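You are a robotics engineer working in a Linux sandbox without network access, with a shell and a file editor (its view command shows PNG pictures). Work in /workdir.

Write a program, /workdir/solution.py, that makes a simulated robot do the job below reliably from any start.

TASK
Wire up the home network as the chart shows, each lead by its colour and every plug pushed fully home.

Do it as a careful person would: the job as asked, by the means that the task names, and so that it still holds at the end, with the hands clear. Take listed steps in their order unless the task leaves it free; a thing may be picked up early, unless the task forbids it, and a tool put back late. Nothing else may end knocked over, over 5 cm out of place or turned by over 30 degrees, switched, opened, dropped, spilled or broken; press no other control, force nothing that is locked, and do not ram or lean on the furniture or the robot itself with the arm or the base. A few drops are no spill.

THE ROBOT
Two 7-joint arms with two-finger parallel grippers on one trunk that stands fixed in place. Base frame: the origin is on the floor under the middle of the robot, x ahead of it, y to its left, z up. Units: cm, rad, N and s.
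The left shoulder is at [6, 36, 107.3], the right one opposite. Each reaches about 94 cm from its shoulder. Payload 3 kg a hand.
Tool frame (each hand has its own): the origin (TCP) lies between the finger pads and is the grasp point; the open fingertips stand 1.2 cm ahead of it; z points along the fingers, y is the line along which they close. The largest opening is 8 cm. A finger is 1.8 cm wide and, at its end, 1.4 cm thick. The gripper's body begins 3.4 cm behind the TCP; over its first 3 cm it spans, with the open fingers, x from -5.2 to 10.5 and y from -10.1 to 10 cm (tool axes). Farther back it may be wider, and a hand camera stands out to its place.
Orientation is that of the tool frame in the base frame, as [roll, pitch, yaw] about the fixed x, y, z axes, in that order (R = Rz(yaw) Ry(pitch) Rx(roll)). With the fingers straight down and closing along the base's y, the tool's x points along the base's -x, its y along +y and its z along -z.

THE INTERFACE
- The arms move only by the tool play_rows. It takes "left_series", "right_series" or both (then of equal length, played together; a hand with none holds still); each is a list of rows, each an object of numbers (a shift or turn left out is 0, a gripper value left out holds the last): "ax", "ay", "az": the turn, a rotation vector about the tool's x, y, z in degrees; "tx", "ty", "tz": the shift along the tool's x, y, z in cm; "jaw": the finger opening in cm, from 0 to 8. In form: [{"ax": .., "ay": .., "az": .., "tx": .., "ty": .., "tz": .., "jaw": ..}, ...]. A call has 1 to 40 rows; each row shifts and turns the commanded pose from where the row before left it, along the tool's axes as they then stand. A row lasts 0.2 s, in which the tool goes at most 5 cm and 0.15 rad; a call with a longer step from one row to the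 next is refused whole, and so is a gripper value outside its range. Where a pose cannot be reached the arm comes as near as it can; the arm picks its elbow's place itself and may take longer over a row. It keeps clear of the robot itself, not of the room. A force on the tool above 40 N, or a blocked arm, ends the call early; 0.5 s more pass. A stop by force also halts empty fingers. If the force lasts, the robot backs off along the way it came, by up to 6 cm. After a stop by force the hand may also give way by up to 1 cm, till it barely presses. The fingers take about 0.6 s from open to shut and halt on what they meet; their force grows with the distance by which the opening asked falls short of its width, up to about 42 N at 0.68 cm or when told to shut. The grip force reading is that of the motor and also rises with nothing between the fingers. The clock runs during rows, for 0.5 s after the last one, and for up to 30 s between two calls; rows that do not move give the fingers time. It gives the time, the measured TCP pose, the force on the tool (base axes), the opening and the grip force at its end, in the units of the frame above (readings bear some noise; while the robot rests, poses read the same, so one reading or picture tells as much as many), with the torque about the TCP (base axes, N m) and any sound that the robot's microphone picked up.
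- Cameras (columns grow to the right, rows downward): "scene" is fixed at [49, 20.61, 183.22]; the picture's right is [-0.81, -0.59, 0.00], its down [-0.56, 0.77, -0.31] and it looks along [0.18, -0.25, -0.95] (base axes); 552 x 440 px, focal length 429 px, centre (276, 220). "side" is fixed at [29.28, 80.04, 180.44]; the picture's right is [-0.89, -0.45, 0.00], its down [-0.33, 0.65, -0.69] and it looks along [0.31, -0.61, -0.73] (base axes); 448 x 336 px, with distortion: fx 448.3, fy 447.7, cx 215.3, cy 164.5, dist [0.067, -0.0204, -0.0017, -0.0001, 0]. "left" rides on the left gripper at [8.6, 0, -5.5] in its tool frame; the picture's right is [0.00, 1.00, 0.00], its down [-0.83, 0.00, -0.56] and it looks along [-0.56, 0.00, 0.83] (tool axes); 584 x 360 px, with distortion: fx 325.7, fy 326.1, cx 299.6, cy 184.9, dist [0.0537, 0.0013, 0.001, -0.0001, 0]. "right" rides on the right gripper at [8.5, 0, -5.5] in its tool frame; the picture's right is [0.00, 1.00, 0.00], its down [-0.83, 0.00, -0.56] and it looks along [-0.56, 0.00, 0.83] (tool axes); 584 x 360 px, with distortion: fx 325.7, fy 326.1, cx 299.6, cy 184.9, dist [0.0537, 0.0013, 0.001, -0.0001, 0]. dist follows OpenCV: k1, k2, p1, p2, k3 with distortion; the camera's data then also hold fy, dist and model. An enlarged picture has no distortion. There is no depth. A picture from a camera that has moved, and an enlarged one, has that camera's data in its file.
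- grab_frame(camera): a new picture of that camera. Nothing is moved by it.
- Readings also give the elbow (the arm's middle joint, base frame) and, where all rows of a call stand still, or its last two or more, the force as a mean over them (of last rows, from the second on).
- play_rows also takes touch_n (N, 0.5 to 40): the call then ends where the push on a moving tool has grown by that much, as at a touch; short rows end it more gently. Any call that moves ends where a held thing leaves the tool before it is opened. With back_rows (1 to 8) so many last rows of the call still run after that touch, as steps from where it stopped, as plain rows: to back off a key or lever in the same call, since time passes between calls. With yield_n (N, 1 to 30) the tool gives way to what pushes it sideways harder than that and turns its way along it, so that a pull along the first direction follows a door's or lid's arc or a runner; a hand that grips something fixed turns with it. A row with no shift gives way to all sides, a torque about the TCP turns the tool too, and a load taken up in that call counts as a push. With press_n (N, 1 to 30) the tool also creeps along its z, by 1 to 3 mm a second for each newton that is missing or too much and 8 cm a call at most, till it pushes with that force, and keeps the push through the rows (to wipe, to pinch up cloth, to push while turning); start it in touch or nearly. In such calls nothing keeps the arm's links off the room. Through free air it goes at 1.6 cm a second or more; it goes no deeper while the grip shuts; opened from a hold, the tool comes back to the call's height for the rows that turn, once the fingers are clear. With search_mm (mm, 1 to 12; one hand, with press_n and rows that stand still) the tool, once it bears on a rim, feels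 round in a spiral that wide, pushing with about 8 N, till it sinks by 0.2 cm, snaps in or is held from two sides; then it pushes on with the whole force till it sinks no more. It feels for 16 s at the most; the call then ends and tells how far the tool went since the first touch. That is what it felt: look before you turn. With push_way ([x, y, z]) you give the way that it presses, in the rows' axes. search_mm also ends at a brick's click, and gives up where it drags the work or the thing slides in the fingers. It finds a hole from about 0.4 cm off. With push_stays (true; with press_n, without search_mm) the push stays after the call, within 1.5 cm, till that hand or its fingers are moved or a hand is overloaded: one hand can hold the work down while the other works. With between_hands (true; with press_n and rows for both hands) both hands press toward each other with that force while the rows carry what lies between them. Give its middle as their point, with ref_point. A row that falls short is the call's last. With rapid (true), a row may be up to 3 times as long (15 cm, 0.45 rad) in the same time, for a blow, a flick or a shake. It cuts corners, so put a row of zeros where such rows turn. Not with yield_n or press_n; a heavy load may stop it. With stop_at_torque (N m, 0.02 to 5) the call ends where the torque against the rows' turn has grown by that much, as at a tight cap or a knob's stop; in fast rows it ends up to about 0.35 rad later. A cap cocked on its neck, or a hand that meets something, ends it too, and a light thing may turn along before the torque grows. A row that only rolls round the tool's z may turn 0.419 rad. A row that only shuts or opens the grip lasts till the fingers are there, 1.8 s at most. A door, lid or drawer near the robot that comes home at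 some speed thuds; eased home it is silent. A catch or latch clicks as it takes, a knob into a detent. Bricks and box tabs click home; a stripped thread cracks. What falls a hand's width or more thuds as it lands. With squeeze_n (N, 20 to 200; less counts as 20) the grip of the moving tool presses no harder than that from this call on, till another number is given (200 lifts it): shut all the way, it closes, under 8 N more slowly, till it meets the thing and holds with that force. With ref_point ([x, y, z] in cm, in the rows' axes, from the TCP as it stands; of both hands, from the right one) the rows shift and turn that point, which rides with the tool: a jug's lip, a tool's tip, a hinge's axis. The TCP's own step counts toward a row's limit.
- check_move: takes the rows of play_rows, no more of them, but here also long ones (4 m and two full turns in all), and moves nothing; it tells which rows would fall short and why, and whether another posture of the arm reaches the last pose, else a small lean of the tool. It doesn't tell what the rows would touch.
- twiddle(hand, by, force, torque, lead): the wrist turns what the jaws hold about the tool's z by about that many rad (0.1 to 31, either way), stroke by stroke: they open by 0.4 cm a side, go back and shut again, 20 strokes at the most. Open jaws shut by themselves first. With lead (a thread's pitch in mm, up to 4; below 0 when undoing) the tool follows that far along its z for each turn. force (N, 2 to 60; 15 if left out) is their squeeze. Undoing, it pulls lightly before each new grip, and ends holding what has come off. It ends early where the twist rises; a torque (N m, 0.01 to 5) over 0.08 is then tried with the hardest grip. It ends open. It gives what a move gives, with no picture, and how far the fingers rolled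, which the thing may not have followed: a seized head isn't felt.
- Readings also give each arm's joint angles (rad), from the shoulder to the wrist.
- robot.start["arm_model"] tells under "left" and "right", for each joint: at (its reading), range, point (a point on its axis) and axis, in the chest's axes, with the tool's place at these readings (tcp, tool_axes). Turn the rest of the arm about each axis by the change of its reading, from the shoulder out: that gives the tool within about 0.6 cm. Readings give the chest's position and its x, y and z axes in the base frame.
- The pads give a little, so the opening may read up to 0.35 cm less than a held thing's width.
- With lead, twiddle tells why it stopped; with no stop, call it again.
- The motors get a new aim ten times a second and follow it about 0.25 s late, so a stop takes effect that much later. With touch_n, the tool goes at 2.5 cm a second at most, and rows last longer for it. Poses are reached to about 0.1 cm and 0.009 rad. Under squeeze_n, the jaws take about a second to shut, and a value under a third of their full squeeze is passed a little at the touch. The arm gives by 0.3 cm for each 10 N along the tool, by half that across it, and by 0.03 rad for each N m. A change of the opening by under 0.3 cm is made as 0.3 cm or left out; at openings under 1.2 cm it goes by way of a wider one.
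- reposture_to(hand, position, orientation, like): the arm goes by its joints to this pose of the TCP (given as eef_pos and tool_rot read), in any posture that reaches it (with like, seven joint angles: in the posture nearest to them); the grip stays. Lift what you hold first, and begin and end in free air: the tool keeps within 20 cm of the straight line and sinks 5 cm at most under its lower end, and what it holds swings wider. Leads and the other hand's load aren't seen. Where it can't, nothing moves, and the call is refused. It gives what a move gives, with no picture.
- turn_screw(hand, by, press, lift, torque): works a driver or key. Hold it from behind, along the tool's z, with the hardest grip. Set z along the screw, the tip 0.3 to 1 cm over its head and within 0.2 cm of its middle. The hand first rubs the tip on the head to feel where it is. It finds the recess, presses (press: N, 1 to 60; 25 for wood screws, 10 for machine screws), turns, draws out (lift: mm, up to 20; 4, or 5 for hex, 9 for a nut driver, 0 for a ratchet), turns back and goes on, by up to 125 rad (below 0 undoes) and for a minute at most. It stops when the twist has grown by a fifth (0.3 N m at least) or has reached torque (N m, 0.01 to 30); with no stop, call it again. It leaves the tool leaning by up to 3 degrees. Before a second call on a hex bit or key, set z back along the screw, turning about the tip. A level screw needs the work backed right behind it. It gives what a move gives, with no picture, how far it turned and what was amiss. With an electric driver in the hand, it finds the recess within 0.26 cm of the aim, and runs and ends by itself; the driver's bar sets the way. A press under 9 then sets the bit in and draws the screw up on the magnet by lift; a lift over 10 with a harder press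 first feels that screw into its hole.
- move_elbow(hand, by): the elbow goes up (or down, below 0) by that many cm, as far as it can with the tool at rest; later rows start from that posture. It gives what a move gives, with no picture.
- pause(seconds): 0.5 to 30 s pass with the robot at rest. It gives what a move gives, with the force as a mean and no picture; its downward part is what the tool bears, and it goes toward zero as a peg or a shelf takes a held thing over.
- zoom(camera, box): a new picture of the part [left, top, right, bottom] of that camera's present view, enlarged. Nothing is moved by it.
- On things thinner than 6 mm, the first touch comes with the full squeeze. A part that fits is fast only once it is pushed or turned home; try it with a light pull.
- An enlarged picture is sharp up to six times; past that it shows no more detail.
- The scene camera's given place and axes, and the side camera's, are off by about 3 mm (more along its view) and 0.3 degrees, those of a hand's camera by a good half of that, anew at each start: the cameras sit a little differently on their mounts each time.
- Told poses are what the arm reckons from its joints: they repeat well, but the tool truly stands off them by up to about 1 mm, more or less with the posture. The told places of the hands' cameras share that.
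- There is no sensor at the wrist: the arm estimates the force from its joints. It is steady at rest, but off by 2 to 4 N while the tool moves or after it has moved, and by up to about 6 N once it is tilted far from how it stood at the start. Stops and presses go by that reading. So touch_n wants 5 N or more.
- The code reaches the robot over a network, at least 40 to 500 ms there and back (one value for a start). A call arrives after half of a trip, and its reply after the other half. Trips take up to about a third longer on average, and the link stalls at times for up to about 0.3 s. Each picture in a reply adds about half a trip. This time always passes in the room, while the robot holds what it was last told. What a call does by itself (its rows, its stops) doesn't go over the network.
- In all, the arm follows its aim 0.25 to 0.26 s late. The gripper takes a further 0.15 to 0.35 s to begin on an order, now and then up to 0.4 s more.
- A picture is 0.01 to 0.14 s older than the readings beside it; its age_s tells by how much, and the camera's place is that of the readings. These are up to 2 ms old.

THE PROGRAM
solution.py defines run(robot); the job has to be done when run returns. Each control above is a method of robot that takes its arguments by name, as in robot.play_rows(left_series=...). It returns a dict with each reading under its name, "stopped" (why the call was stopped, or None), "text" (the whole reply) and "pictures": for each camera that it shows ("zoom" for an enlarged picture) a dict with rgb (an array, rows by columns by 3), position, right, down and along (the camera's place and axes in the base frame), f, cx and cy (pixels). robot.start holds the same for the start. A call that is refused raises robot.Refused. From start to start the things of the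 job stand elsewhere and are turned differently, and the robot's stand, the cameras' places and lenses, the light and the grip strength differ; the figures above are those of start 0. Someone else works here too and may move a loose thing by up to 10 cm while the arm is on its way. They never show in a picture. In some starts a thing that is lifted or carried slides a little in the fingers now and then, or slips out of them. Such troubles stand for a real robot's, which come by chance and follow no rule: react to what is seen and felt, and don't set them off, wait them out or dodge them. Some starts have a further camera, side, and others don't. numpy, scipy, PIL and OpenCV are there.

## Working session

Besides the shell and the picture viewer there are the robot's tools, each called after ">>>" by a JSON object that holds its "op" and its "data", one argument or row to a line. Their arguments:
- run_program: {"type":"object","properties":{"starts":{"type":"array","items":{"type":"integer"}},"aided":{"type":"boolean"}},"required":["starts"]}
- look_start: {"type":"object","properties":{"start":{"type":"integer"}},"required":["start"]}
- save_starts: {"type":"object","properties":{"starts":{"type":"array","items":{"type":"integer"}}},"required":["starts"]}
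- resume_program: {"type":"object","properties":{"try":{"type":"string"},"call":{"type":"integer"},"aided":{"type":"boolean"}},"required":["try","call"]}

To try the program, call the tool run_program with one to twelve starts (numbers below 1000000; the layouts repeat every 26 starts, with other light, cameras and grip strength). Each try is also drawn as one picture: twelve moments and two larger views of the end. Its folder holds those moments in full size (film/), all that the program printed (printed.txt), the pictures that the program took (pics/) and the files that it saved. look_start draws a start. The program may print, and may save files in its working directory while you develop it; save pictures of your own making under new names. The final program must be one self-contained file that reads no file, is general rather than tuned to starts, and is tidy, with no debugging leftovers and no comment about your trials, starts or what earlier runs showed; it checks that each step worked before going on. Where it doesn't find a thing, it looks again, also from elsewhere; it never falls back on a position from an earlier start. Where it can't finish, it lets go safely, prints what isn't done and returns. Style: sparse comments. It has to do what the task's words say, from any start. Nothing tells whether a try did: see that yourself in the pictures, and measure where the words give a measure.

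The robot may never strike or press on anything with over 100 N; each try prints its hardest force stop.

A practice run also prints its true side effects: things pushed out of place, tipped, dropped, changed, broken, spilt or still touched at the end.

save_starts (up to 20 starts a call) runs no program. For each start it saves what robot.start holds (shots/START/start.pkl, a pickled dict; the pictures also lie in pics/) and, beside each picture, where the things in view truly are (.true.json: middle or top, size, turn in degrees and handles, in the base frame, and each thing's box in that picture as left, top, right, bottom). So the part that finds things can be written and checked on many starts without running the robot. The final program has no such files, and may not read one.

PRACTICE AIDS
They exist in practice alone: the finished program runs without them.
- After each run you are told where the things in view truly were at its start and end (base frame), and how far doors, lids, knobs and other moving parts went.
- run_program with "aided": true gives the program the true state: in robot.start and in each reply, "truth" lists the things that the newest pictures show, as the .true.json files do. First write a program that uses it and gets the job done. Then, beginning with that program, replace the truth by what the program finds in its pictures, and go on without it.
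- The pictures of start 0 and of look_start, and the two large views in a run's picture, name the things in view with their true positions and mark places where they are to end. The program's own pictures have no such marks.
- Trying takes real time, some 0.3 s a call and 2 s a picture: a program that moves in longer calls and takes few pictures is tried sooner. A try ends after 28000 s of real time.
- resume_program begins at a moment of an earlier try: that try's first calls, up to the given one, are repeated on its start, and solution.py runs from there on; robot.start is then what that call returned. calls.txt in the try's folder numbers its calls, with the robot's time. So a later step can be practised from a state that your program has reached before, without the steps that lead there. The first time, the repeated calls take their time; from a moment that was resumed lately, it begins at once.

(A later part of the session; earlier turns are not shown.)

View /workdir/v/a.png

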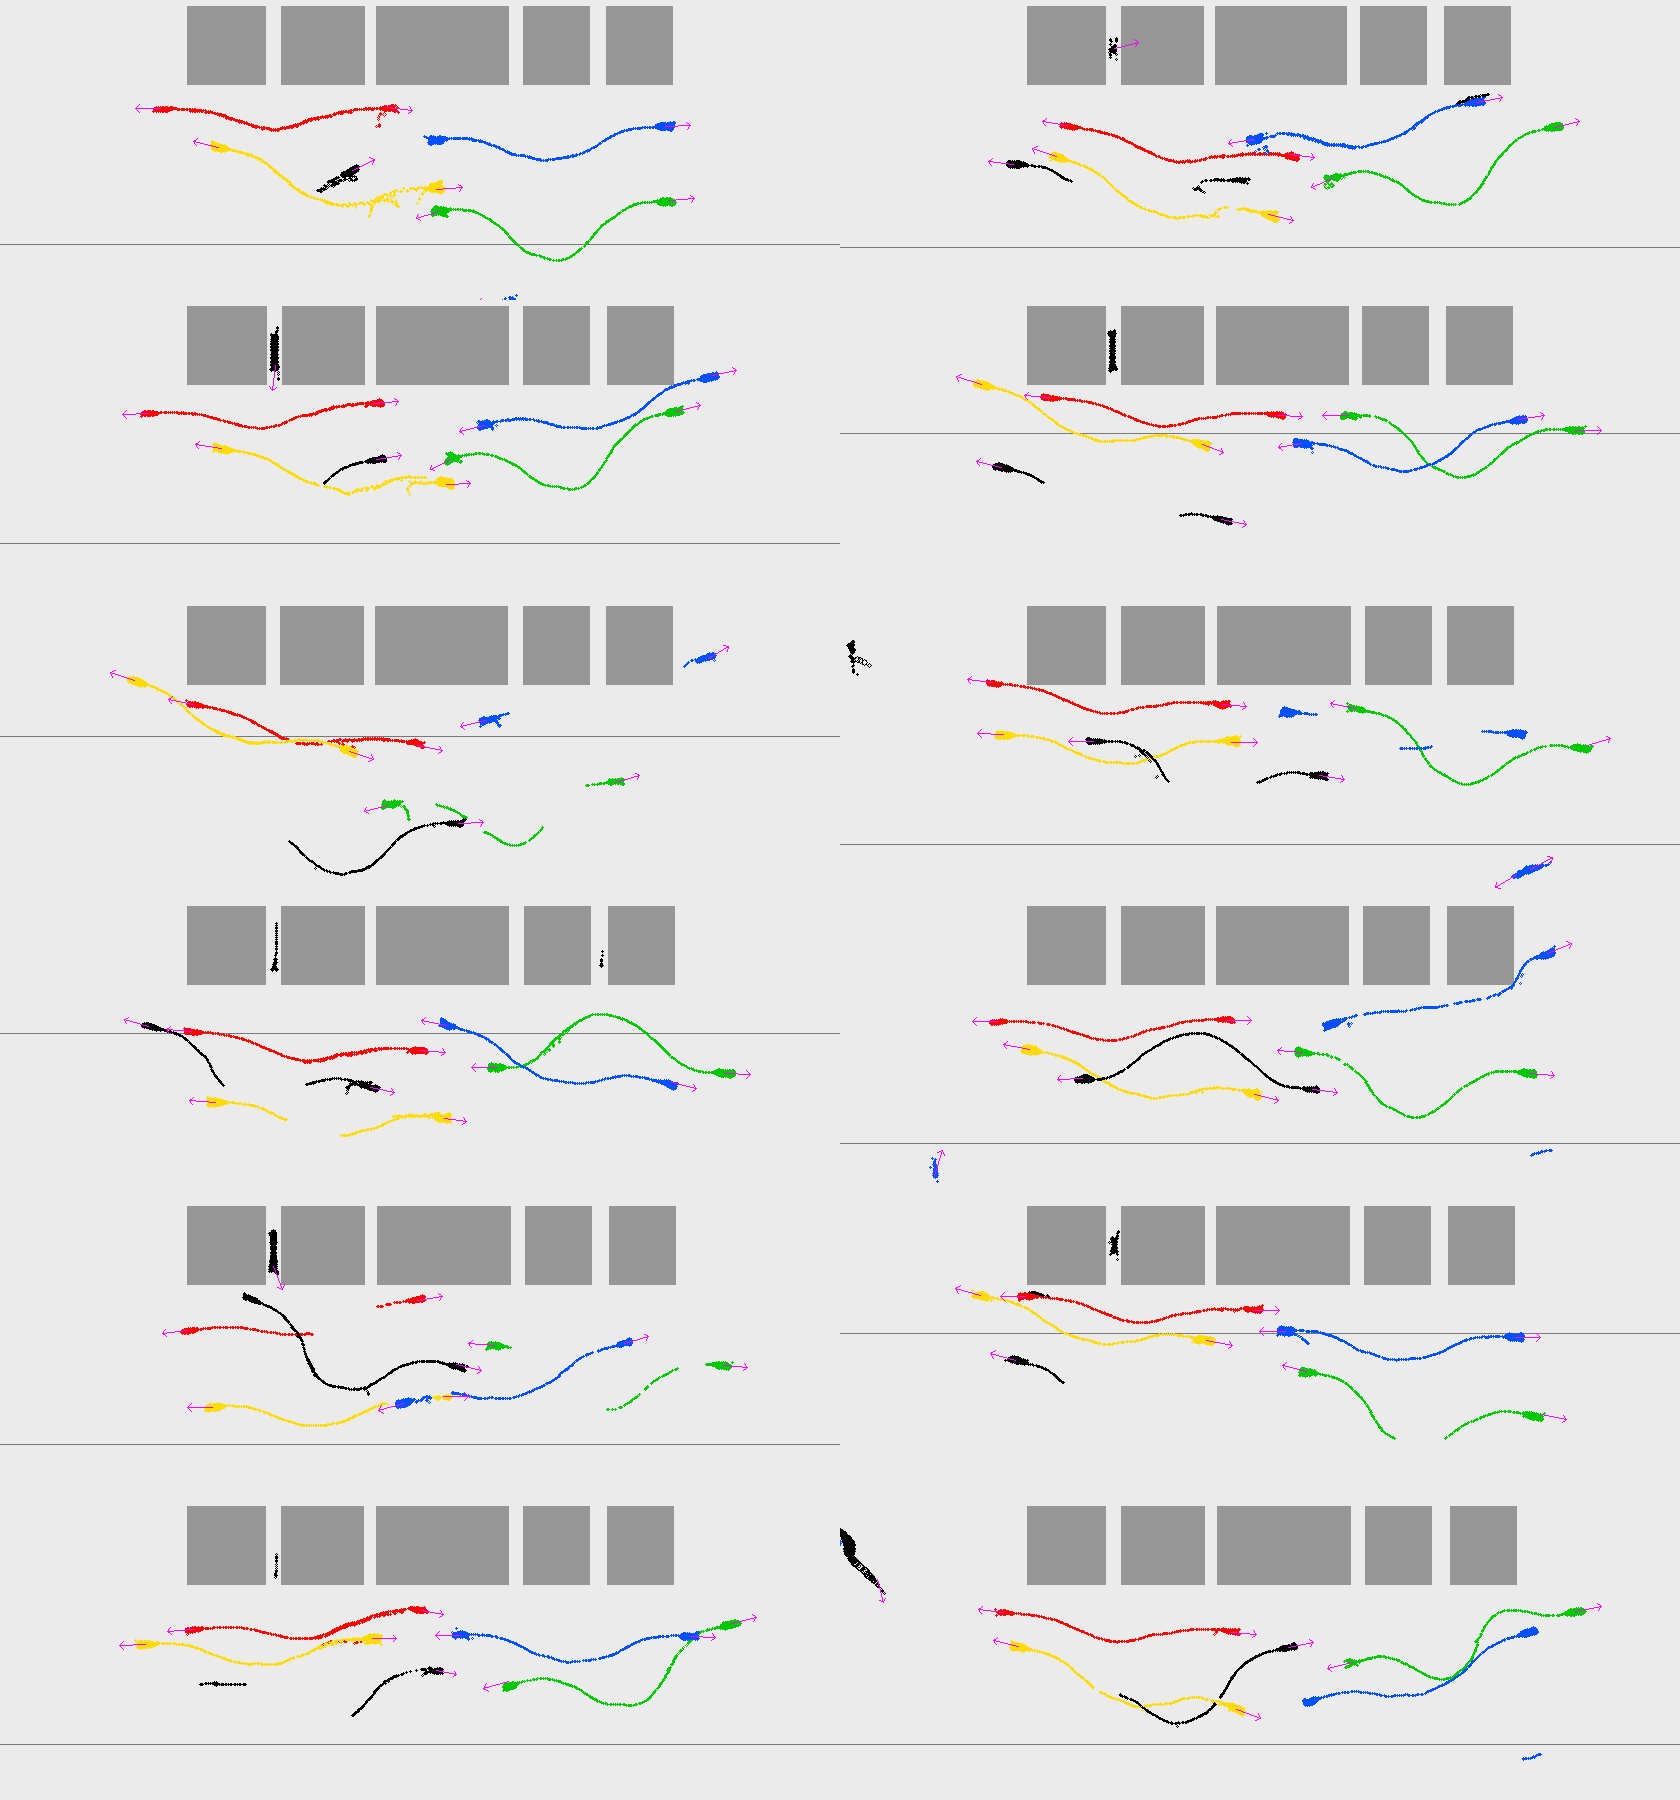

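```bash
cd /workdir; ls; ls parts dev data runs 2>/dev/null | head -80; wc -l parts/*.py dev/*.py
```

```text
data
dev
parts
pics
runs
shots
solution.py
start0
v
data:
006_start0
006_start1
006_start11
006_start15
006_start17
006_start2
006_start21
006_start22
006_start23
006_start24
006_start25
006_start7

dev:
base.py
camu.py
kin.py
lib.py
mont.py
t1.py
t2.py

parts:
00_head.py
10_view.py
20_ports.py
30_leads.py

runs:
003_start0
004_start0
005_start0
006_start0
006_start1
006_start11
006_start15
006_start17
006_start2
006_start21
006_start22
006_start23
006_start24
006_start25
006_start7
  125 parts/00_head.py
  115 parts/10_view.py
  135 parts/20_ports.py
  173 parts/30_leads.py
   47 dev/base.py
   35 dev/camu.py
   31 dev/kin.py
   29 dev/lib.py
   15 dev/mont.py
   13 dev/t1.py
   27 dev/t2.py
  745 total
```

```bash
cd /workdir; cat parts/00_head.py parts/10_view.py
```

```text
"""Wires up the home network: reads the chart, finds ports and leads, and plugs each lead in.

Lengths are in cm. After the survey all poses are in the row frame: its origin is on the table under
the leftmost port, x points into the devices, y to the left and z up.
"""
import itertools
from dataclasses import dataclass

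import cv2
import numpy as np
from scipy import ndimage
from scipy.optimize import least_squares
from scipy.sparse.csgraph import connected_components, dijkstra
from scipy.spatial import cKDTree
from scipy.spatial.transform import Rotation

HANDS = ('left', 'right')
COLOURS = ('red', 'yellow', 'green', 'blue', 'black')
X, Y, UP = np.eye(3)

PORT_HEIGHT = 4.2
SLOT = (1.3, 0.9)
CORD_RADIUS = 0.25
BOOT = 1.2

# From left to right: name, kinds of its ports, case beyond the outer ports, height.
DEVICES = (
    ('power hub', ('power', 'power'), 3.7, 7.6),
    ('cable modem', ('power', 'lan'), 3.7, 9.6),
    ('mesh router', ('power', 'lan', 'lan', 'lan'), 3.2, 7.6),
    ('backup drive', ('lan',), 5.5, 11.6),
    ('phone adapter', ('lan',), 5.5, 7.6),
)
DEVICE_DEPTH = 13.0
PORT_KINDS = [kind for device in DEVICES for kind in device[1]]


@dataclass(frozen=True)
class Shape:
    """A plug's measures. Its own frame starts at the front of the body, with x toward the nose."""
    width: float
    height: float
    body: float
    nose: float
    rounding: float


SHAPES = {'lan': Shape(1.5, 1.2, 2.6, 1.2, 0.2), 'power': Shape(1.2, 1.2, 2.4, 1.0, 0.2)}


def unit(v):
    return v / np.linalg.norm(v, axis=-1, keepdims=True)


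def turn(axis, degrees):
    return Rotation.from_rotvec(np.radians(degrees) * axis).as_matrix()


def along(heading):
    return np.array([np.cos(np.radians(heading)), np.sin(np.radians(heading)), 0.0])


def heading_of(v):
    return np.degrees(np.arctan2(v[..., 1], v[..., 0]))


def wrap(degrees):
    return (degrees + 180) % 360 - 180


def tool_axes(heading, tilt):
    """Fingers down, their tips leaning forward by tilt, the camera behind them."""
    return turn(UP, heading) @ turn(Y, -tilt) @ np.diag([-1.0, 1.0, -1.0])


def lattice(*axes):
    return np.stack(np.meshgrid(*axes, indexing='ij'), -1)


def corners(low, high):
    return lattice(*zip(low, high)).reshape(-1, 3)


def box_distance(points, low, high):
    """Signed distance from a box, in the box's axes."""
    beyond = np.maximum(np.subtract(low, points), np.subtract(points, high))
    return np.linalg.norm(np.maximum(beyond, 0), axis=-1) + np.minimum(beyond.max(-1), 0)


def disc(radius):
    size = 2 * max(1, int(round(radius))) + 1
    return cv2.getStructuringElement(cv2.MORPH_ELLIPSE, (size, size))


def sample(image, uv, outside=0.0):
    """Bilinear values of an image at pixel places of any shape."""
    flat = uv.reshape(-1, 2).astype(np.float32)
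    padded = np.concatenate([flat, np.zeros((-len(flat) % 512, 2), np.float32)]).reshape(-1, 512, 2)
    values = cv2.remap(image, padded, None, cv2.INTER_LINEAR, borderValue=(outside,) * 3)
    return values.reshape((-1,) + image.shape[2:])[:len(flat)].reshape(uv.shape[:-1] + image.shape[2:])


class Frame:
    """A rigid frame, given in its parent's coordinates."""

    def __init__(self, origin=(0, 0, 0), axes=np.eye(3)):
        self.origin = np.array(origin, float)
        self.axes = np.array(axes, float)

    def out(self, points):
        return np.asarray(points) @ self.axes.T + self.origin

    def into(self, points):
        return (np.asarray(points) - self.origin) @ self.axes

    def __matmul__(self, child):
        return Frame(self.out(child.origin), self.axes @ child.axes)

    def inverse(self):
        return Frame(-self.origin @ self.axes, self.axes.T)

    def shifted(self, by):
        return Frame(self.origin + by, self.axes)


class View:
    """A picture with its camera model and the masks of the leads' colours."""

    def __init__(self, picture, world, tint=None):
        self.rgb = np.asarray(picture['rgb'], np.float32)
        axes = Rotation.from_matrix(np.array([picture[k] for k in ('right', 'down', 'along')]).T).as_matrix()
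        self.pose = world.inverse() @ Frame(picture['position'], axes)
        self.focal = np.array([picture['f'], picture.get('fy', picture['f'])])
        self.centre = np.array([picture['cx'], picture['cy']]) - 0.5
        self.dist = np.array(picture.get('dist', np.zeros(5)), float)
        self.size = np.array(self.rgb.shape[1::-1])
        self.tint = self.main_tint() if tint is None else tint
        self.masks = self.classify()
        self.blind = np.zeros(self.rgb.shape[:2], bool)
        self.murky = self.blind.copy()
        self.depths = {}

    def main_tint(self):
        """The commonest colour among the brighter pixels, which is the table's."""
        pixels = cv2.blur(self.rgb, (5, 5))[::4, ::4].reshape(-1, 3) + 1
        pixels = pixels[(pixels.mean(1) > 0.5 * np.median(pixels)) & (pixels.max(1) < 254)]
        chroma = np.log(pixels[:, ::2] / pixels[:, 1:2])
        tree = cKDTree(chroma)
        mode = chroma[::10][np.argmax(tree.query_ball_point(chroma[::10], 0.035, return_length=True))]
        tint = np.median(pixels[tree.query_ball_point(mode, 0.05)], 0)
        return tint / tint.mean()

    def classify(self):
        flat = cv2.GaussianBlur(self.rgb, (0, 0), 0.5) / self.tint.astype(np.float32)
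        high, low = flat.max(2), flat.min(2)
        saturation = (high - low) / (high + 8)
        hue = cv2.cvtColor(flat / 400, cv2.COLOR_RGB2HSV)[..., 0]
        grey = flat.mean(2)
        self.plain = (saturation < 0.11) & (grey > 0.45 * np.percentile(grey, 70))
        weight = cv2.resize(self.plain.astype(np.float32), None, fx=0.125, fy=0.125, interpolation=cv2.INTER_AREA)
        total = cv2.resize(grey * self.plain, None, fx=0.125, fy=0.125, interpolation=cv2.INTER_AREA)
        total, weight = (sum(k * cv2.GaussianBlur(a, (0, 0), s) for k, s in ((1, 2), (0.01, 20))) for a in (total, weight))
        light = cv2.resize((total + 1e-6 * np.median(grey)) / (weight + 1e-6), tuple(self.size))
        self.value = high / light
        vivid = (saturation > 0.5) & (high - low > 0.22 * light)
        masks = {
            'red': vivid & ((hue < 20) | (hue > 320)),
            'yellow': vivid & (hue > 28) & (hue < 75) & (self.value > 0.55),
            'green': vivid & (hue > 100) & (hue < 175),
            'blue': vivid & (hue > 200) & (hue < 260) & (saturation > 0.58),
        }
        coloured = cv2.dilate(np.any(list(masks.values()), 0).astype(np.uint8), np.ones((3, 3), np.uint8))
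        bluish = flat[..., 2] > 1.15 * flat[..., 0]
        masks['black'] = (grey < np.where(bluish, 0.65, 0.42) * light) & (high - low < 0.3 * light) & (coloured == 0)
        return masks

    def project(self, points):
        """Pixel places and depths of points; those behind the camera land far outside."""
        local = self.pose.into(points)
        depth = local[..., 2]
        x, y = (np.clip(local[..., k] / np.maximum(depth, 1e-3), -3, 3) for k in (0, 1))
        if self.dist.any():
            k1, k2, p1, p2, k3 = self.dist[:5]
            r2 = np.minimum(x * x + y * y, 2)
            gain = 1 + r2 * (k1 + r2 * (k2 + r2 * k3))
            x, y = (x * gain + 2 * p1 * x * y + p2 * (r2 + 2 * x * x),
                    y * gain + 2 * p2 * x * y + p1 * (r2 + 2 * y * y))
        return np.stack([x, y], -1) * self.focal + self.centre, depth

    def rays(self, uv):
        ideal = (np.asarray(uv, float) - self.centre) / self.focal
        flat = ideal.reshape(-1, 1, 2)
        if self.dist.any():
            flat = cv2.undistortPoints(flat, np.eye(3), self.dist)
        local = np.concatenate([flat.reshape(ideal.shape), np.ones(ideal.shape[:-1] + (1,))], -1)
        return local @ self.pose.axes.T

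    def meet(self, uv, axis, level):
        """Where the pixels' rays meet the plane at that level of an axis."""
        rays = self.rays(uv)
        return self.pose.origin + rays * ((level - self.pose.origin[axis]) / rays[..., axis])[..., None]

    def shows(self, uv, margin=1):
        return np.all((uv >= margin) & (uv <= self.size - 1 - margin), -1)

    def cover(self, points, margin=0):
        """The mask of a convex body's outline."""
        mask = np.zeros(self.rgb.shape[:2], np.uint8)
        uv, depth = self.project(points)
        if (depth > 1).sum() > 2:
            cv2.fillConvexPoly(mask, cv2.convexHull(np.round(uv[depth > 1]).astype(np.int32)), 1)
        return (cv2.dilate(mask, disc(margin)) if margin else mask) > 0

    def unknown(self, colour):
        return self.blind | self.murky if colour == 'black' else self.blind

    def depth_map(self, colour):
        """Signed distance in pixels into a lead's mask, bridged where other cords cross it, and where that is unsure."""
        if colour not in self.depths:
            scale = self.focal[0] / self.pose.origin[2]
            own = (self.masks[colour] & ~self.unknown(colour)).astype(np.uint8)
            others = np.any([m for c, m in self.masks.items() if c != colour], 0) & ~self.murky
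            others |= np.any([self.masks[c] for c in COLOURS[:4] if c != colour], 0)
            others = cv2.dilate(others.astype(np.uint8), disc(2))
            own = cv2.morphologyEx(own, cv2.MORPH_CLOSE, disc(1))
            own |= cv2.morphologyEx(own, cv2.MORPH_CLOSE, disc(0.55 * scale)) & others
            own = ndimage.binary_fill_holes(own) & (cv2.morphologyEx(own, cv2.MORPH_CLOSE, disc(0.3 * scale)) > 0)
            inner, outer = (cv2.distanceTransform(m.astype(np.uint8), cv2.DIST_L2, 0) for m in (own, ~own))
            signed = cv2.GaussianBlur(np.where(own, inner - 0.5, 0.5 - np.minimum(outer, 500)), (0, 0), 0.6)
            self.depths[colour] = signed, self.unknown(colour).astype(np.float32), (others & ~own).astype(np.float32)
        return self.depths[colour]

    def inside(self, colour, points):
        """How deep points lie in a lead's outline in cm, whether they can be seen, and whether a cord hides them."""
        signed, unknown, others = self.depth_map(colour)
        uv, depth = self.project(points)
        seen = (sample(unknown, uv, 1.0) < 0.1) & (depth > 1)
        return sample(signed, uv, -20.0) * depth / self.focal[0], seen, sample(others, uv) > 0.5
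```

```bash
cd /workdir; cat parts/20_ports.py parts/30_leads.py
```

```text
def table_height(views):
    """The level at which the coloured leads of all pictures fall together."""
    spots = []
    for view in views:
        spots.append({c: np.argwhere(view.masks[c])[::4, ::-1] for c in COLOURS[:4]})
    levels = np.arange(40.0, min(view.pose.origin[2] for view in views) - 10, 0.25)
    votes = np.zeros(len(levels))
    for (a, b), colour in itertools.product(itertools.permutations(range(len(views)), 2), COLOURS[:4]):
        if len(spots[a][colour]):
            target = cv2.GaussianBlur(views[b].masks[colour].astype(np.float32), (0, 0), 2)
            rays, eye = views[a].rays(spots[a][colour]), views[a].pose.origin
            points = eye + rays * ((levels[:, None] - eye[2]) / rays[:, 2])[..., None]
            votes += sample(target, views[b].project(points)[0]).sum(1)
    return levels[np.argmax(votes)] - 0.5


def port_response(view, centres, kind, across):
    """How clearly the picture shows a dark hole in an even, bright plate at each of the centres."""
    grey = cv2.GaussianBlur(view.rgb.mean(2), (0, 0), 0.4) + 12
    rim = [(a * 0.95, b * 0.72) for a in (-1, -0.5, 0, 0.5, 1) for b in (-1, 0, 1) if abs(a) == 1 or b]
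    hole = [(0, 0)]
    (hole if kind == 'lan' else rim).extend([(-0.4, 0), (0.4, 0)] if kind == 'lan' else [(-0.62, 0), (0.62, 0)])
    uv = view.project(centres)[0]
    step_across, step_up = (view.project(centres + d)[0] - uv for d in (across, UP))
    rim, hole = ([sample(grey, uv + a * step_across + b * step_up) for a, b in part] for part in (rim, hole))
    return np.clip((np.min(rim, 0) - np.max(hole, 0)) / (np.max(rim, 0) + 1), 0, 1)


def port_spots(view, level):
    """Likely ports, as places at the given level with their kind and score."""
    eye = view.pose.origin
    centres = lattice(eye[0] + np.arange(10, 55, 0.1), eye[1] + np.arange(-35, 35, 0.1), [level])[:, :, 0]
    scores = np.array([port_response(view, centres, kind, Y) for kind in SHAPES])
    best = cv2.GaussianBlur(scores.max(0), (0, 0), 1.2)
    peaks = np.argwhere((best == ndimage.maximum_filter(best, 25)) & (best > 0.15))
    return [(centres[i, j], list(SHAPES)[np.argmax(scores[:, i, j])], best[i, j]) for i, j in peaks]


def port_outline(kind):
    """Points on the hole's edge, across and up, with their outward normals."""
    if kind == 'power':
        normals = np.array([along(a)[:2] for a in range(0, 360, 20)])
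        return 0.34 * normals, normals
    spread = np.linspace(-0.6, 0.6, 5)
    pairs = [((s, t), (s, 0)) for s in (-1, 1) for t in spread] + [((t, s), (0, s)) for s in (-1, 1) for t in spread]
    points, normals = np.array(pairs).transpose(1, 0, 2)
    return points * SLOT / 2, normals


def centre_port(view, centre, kind, across):
    """Moves a port's centre within the face till the picture is symmetric about it."""
    points, normals = port_outline(kind)
    plane = np.array([across, UP])
    grey = cv2.GaussianBlur(view.rgb.mean(2), (0, 0), 0.5)
    reach = np.linspace(-0.3, 0.3, 13)[:, None, None]
    for _ in range(6):
        profiles = sample(grey, view.project(centre + (points + reach * normals) @ plane)[0])
        dark, bright = np.percentile(profiles[0], 30), np.median(profiles[-1])
        edges = 0.6 * np.clip((bright - profiles) / max(bright - dark, 1), 0, 1).mean(0)
        shift = np.linalg.lstsq(np.c_[normals, np.ones(len(normals))], edges, rcond=None)[0][:2]
        centre = centre + shift @ plane
    return centre


def triangulate(sights):
    """The point nearest to all (eye, point) lines of sight."""
    squash = [np.eye(3) - np.outer(unit(p - eye), unit(p - eye)) for eye, p in sights]
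    return np.linalg.lstsq(sum(squash), sum(m @ eye for m, (eye, _) in zip(squash, sights)), rcond=None)[0]


def ports_at(views, level):
    """The ports from left to right, or None if they aren't all seen in a row near that level."""
    spots = [(view, *spot) for view in views for spot in port_spots(view, level)]
    groups = []
    for spot in sorted(spots, key=lambda s: -s[3]):
        near = [g for g in groups if np.all(np.abs(g[0][1] - spot[1]) < (2.0, 1.5, 1))]
        if not near:
            groups.append([spot])
        elif all(spot[0] is not other[0] for other in near[0]):
            near[0].append(spot)
    groups = [g for g in groups if len(g) > 1]
    if len(groups) < len(PORT_KINDS):
        return None
    places = np.array([np.mean([s[1] for s in g], 0) for g in groups])
    weights = np.array([sum(s[3] for s in g) for g in groups])
    lines = [np.linalg.norm(np.cross(places - a, unit(b - a)), axis=1) < 1 for a, b in itertools.combinations(places, 2)]
    in_line = max(lines, key=lambda line: weights[line].sum())
    chosen = sorted(np.argsort(-weights * in_line)[:len(PORT_KINDS)], key=lambda i: -places[i, 1])
    kinds = [max(SHAPES, key=lambda k: sum(s[3] for s in groups[i] if s[2] == k)) for i in chosen]
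    if kinds != PORT_KINDS or not in_line[chosen].all() or np.diff(places[chosen, 1]).max() > -3.5:
        return None
    across = unit(places[chosen[0]] - places[chosen[-1]])
    return np.array([triangulate([(s[0].pose.origin, centre_port(s[0], s[1], kind, across)) for s in groups[i]])
                     for i, kind in zip(chosen, kinds)])


def find_ports(views, table):
    for offset in (0, 0.7, -0.7, 1.4, -1.4):
        ports = ports_at(views, table + PORT_HEIGHT + offset)
        if ports is not None:
            return ports_at(views, np.median(ports[:, 2]))
    return None


def row_frame(ports):
    slope = np.median([(a[0] - b[0]) / (a[1] - b[1]) for a, b in itertools.combinations(ports, 2) if a[1] - b[1] > 25])
    axes = turn(UP, -np.degrees(np.arctan(slope)))
    local = ports @ axes
    return Frame(axes @ (np.median(local[:, 0]), local[0, 1], np.median(local[:, 2]) - PORT_HEIGHT), axes)


def device_boxes(ports):
    boxes, first = [], 0
    for _, kinds, overhang, height in DEVICES:
        left, right = ports[first, 1], ports[first + len(kinds) - 1, 1]
        boxes.append(((0, right - overhang, 0), (DEVICE_DEPTH, left + overhang, height)))
        first += len(kinds)
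    return np.array(boxes, float)


def table_edge(views, ports):
    """How far in front of the devices the table ends: the first long edge that all pictures show."""
    depths = np.arange(-8, -50, -0.2)
    grid = lattice(depths, np.arange(ports[-1, 1], ports[0, 1], 0.5), [0.0])[:, :, 0]
    steps = []
    for view in views:
        uv = view.project(grid)[0]
        shown = view.shows(uv)
        colours = np.log(sample(view.rgb, uv) + 10)
        change = np.where((shown[3:] & shown[:-3])[..., None], colours[3:] - colours[:-3], np.nan)
        steps.append([np.linalg.norm(np.nanmedian(row, 0)) if np.isfinite(row).sum() > 90 else np.nan for row in change])
    steps = np.ma.masked_invalid(steps).mean(0).filled(0)
    return depths[1 + np.argmax(steps > max(0.1, 0.4 * steps.max()))]


@dataclass
class Plug:
    colour: str
    shape: Shape
    pose: Frame
    misfit: float = 0.0

    @property
    def heading(self):
        return heading_of(self.pose.axes[:, 0])

    @property
    def pitch(self):
        return np.degrees(np.arcsin(self.pose.axes[2, 0]))

    def point(self, ahead):
        """A point on its axis, counted from the front of the body."""
        return self.pose.out(np.multiply.outer(ahead, X))

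    @property
    def middle(self):
        return self.point(-self.shape.body / 2)

    @property
    def tail(self):
        return self.point(-self.shape.body - BOOT)

    def core(self):
        """Corners of the body less its rounding, in its own frame."""
        half = np.array([self.shape.body, self.shape.width, self.shape.height]) / 2 - self.shape.rounding
        return corners(-half, half) - X * self.shape.body / 2


def plug_pose(shape, middle, heading, pitch=0.0, roll=0.0):
    axes = turn(UP, heading) @ turn(Y, -pitch) @ turn(X, roll)
    return Frame(middle + axes[:, 0] * shape.body / 2, axes)


def outline_points(view, plug):
    """Points in the plug's frame that lie a known depth inside its outline in this picture, with those depths."""
    core, shape = plug.core(), plug.shape
    uv, depth = view.project(plug.pose.out(core))
    ring = cv2.convexHull(uv.astype(np.float32), returnPoints=False)[:, 0]
    points = np.concatenate([np.linspace(core[a], core[b], int(np.linalg.norm(uv[a] - uv[b]) * depth[a] / view.focal[0] / 0.2) + 1,
                                         endpoint=False) for a, b in zip(ring, np.roll(ring, -1))])
    seen = view.project(plug.pose.out(points))[0]
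    boot = view.project(plug.point(-shape.body - np.linspace(0.2, BOOT + 0.6, 8)))[0]
    reach = np.array([0.8] * 4 + [0.65] * 4) * view.focal[0] / depth.mean()
    points = points[np.all(np.linalg.norm(seen[:, None] - boot, axis=2) > reach, 1)]
    cord = -np.outer(shape.body + BOOT + np.array([0.4, 0.7, 1.0]), X)
    return np.concatenate([points, cord]), np.r_[np.full(len(points), shape.rounding), [CORD_RADIUS] * len(cord)]


def outline_errors(view, plug, outline):
    points, depths = outline
    inside, seen, hidden = view.inside(plug.colour, plug.pose.out(points))
    return (inside - depths) * seen * np.where(hidden, 0.1, 1), seen


def fit_plug(views, colour, shape, middle, heading, roll=0.0):
    """Fits a plug that lies on the table or on other cords to its outlines."""
    def make(v):
        return Plug(colour, shape, plug_pose(shape, v[:3], v[3], v[4], roll))

    def errors(v, outlines):
        plug = make(v)
        lift = plug.pose.out(plug.core())[:, 2].min() - shape.rounding
        rest = [0.25 * lift, 0.008 * v[4]]
        return np.concatenate([outline_errors(view, plug, o)[0] for view, o in zip(views, outlines)] + [rest])

    v = np.r_[middle, heading, 0.0]
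    steps = np.array([0.04, 0.04, 0.04, 1.0, 1.0])
    for softness in (0.3, 0.15, 0.08):
        outlines = [outline_points(view, make(v)) for view in views]
        v = settle(lambda w: errors(w, outlines), v, steps, softness)
    plug = make(v)
    left, seen = (np.concatenate(part) for part in zip(*(outline_errors(view, plug, outline_points(view, plug)) for view in views)))
    plug.misfit = np.minimum(np.abs(left[seen]), 0.4).mean() if seen.sum() > 15 else 1.0
    return plug


def settle(errors, start, steps, softness, rounds=6):
    """Robust Gauss-Newton with derivatives taken over the given steps."""
    v = np.array(start, float)
    for _ in range(rounds):
        now = errors(v)
        slopes = np.array([(errors(v + d) - errors(v - d)) / 2 for d in np.diag(steps)]).T
        weighted = slopes / (1 + (now / softness) ** 2)[:, None]
        move = np.linalg.solve(weighted.T @ slopes + 2e-4 * np.eye(len(v)), -weighted.T @ now)
        v += steps * move / max(1, np.abs(move).max() / 12)
        if np.abs(move).max() < 0.15:
            break
    return v


def trace_lead(views, colour, devices):
    """Points along a lead's middle line with its radius there, from where the pictures agree."""
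    levels = np.arange(0.25, 6.0, 0.2)
    found = []
    for view in views:
        signed = view.depth_map(colour)[0]
        ridge = (signed > -0.1) & (signed >= cv2.dilate(signed, disc(1)) - 0.45) & ~view.unknown(colour)
        uv = np.argwhere(ridge)[:, ::-1]
        if not len(uv):
            continue
        rays = view.rays(uv)
        uv, rays = uv[rays[:, 2] < -0.25], rays[rays[:, 2] < -0.25]
        points = view.pose.origin + rays * ((levels[:, None] - view.pose.origin[2]) / rays[:, 2])[..., None]
        radius = view.inside(colour, points)[0]
        witnesses, doubt, least = np.zeros(radius.shape), np.zeros(radius.shape), radius.copy()
        for other in views:
            if other is not view:
                inside, seen, hidden = other.inside(colour, points)
                seen &= (points[..., 0] < 0) | (inside > 0)
                short = np.clip(0.8 * np.minimum(radius, 0.6) - inside, 0, 0.8)
                doubt += seen * np.where(hidden, np.minimum(short, 0.25), short)
                witnesses += seen
                least = np.where(seen & ~hidden, np.minimum(least, inside + 0.15), least)
        doubt = np.where(witnesses > 0, doubt / np.maximum(witnesses, 1), 0.27)
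        in_device = np.any([box_distance(points, *box) < 0.1 for box in devices], 0)
        cost = doubt + 0.03 * np.abs(levels[:, None] - np.minimum(radius, 0.6)) + in_device
        pick = np.argmin(cost, 0), np.arange(len(uv))
        keep = (cost[pick] < (0.25 if colour == 'black' else 0.35)) & (radius[pick] < 1.3) & (points[pick][:, 0] < DEVICE_DEPTH)
        found.append(np.c_[points[pick], np.minimum(radius, least + 0.05)[pick]][keep])
    found = np.concatenate(found) if found else np.zeros((0, 4))
    if len(found) < 10:
        return np.zeros((0, 3)), np.zeros(0)
    tree = cKDTree(found[:, :2])
    seeds = found[np.unique(np.round(found[:, :2] / 0.3), axis=0, return_index=True)[1], :2]
    merged = np.array([np.r_[found[near, :2].mean(0), np.median(found[near, 2]), np.percentile(found[near, 3], 75)]
                       for near in tree.query_ball_point(seeds, 0.35)])
    pieces = connected_components(neighbour_graph(merged[:, :2], 1.0), directed=False)[1]
    long_enough = np.array([np.ptp(merged[pieces == p, :2], axis=0).max() > 2.0 for p in range(pieces.max() + 1)])
    merged = merged[long_enough[pieces]]
    return merged[:, :3], merged[:, 3]


def neighbour_graph(points, reach):
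    tree = cKDTree(points)
    return tree.sparse_distance_matrix(tree, reach, output_type='coo_matrix')


def loose_plugs(views, colour, shape, points, radii, taken):
    """Plugs at the thick places of a lead, best fit first, leaving out the taken places."""
    plugs = []
    open_to_try = (radii > 0.42) & np.all([np.linalg.norm(points[:, :2] - place[:2], axis=1) > 1.6 for place in taken], 0)
    bulk = np.array([np.maximum(radii[near] - 0.3, 0).mean() for near in cKDTree(points).query_ball_point(points, 0.9)])
    for _ in range(5):
        if not open_to_try.any():
            break
        middle = points[np.argmax(bulk * open_to_try)]
        gaps = np.linalg.norm(points[:, :2] - middle[:2], axis=1)
        open_to_try &= gaps > 2.2
        plug = best_plug(views, colour, shape, middle)
        if plug.misfit < 0.17 and all(np.linalg.norm(plug.middle - p) > 1.2 for p in taken + [p.middle for p in plugs]):
            plugs.append(plug)
    return sorted(plugs, key=lambda p: p.misfit)[:2 - len(taken)]


def best_plug(views, colour, shape, middle):
    """Finds the way in which the cord leaves a thick place, then fits the plug there."""
    headings = np.arange(-180, 180, 10.0)
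    ahead = np.array([-3.2, -2.6, -2.0, -1.0, 1.0, 2.3, 2.9])
    wanted = np.array([0.25, 0.3, 0.4, 0.5, 0.4, -0.3, -0.6])
    points = middle + ahead[:, None, None] * np.array([along(h) for h in headings])
    cost = np.zeros(len(headings))
    for view in views:
        inside, seen, _ = view.inside(colour, points)
        cost += (seen * np.clip((wanted[:, None] - inside) * np.sign(wanted)[:, None], 0, 0.7)).sum(0)
    views = [view for view in views if view.inside(colour, middle[None])[1][0]]
    return fit_plug(views, colour, shape, middle, headings[np.argmin(cost)]) if views else Plug(colour, shape, Frame(middle), 1.0)
```

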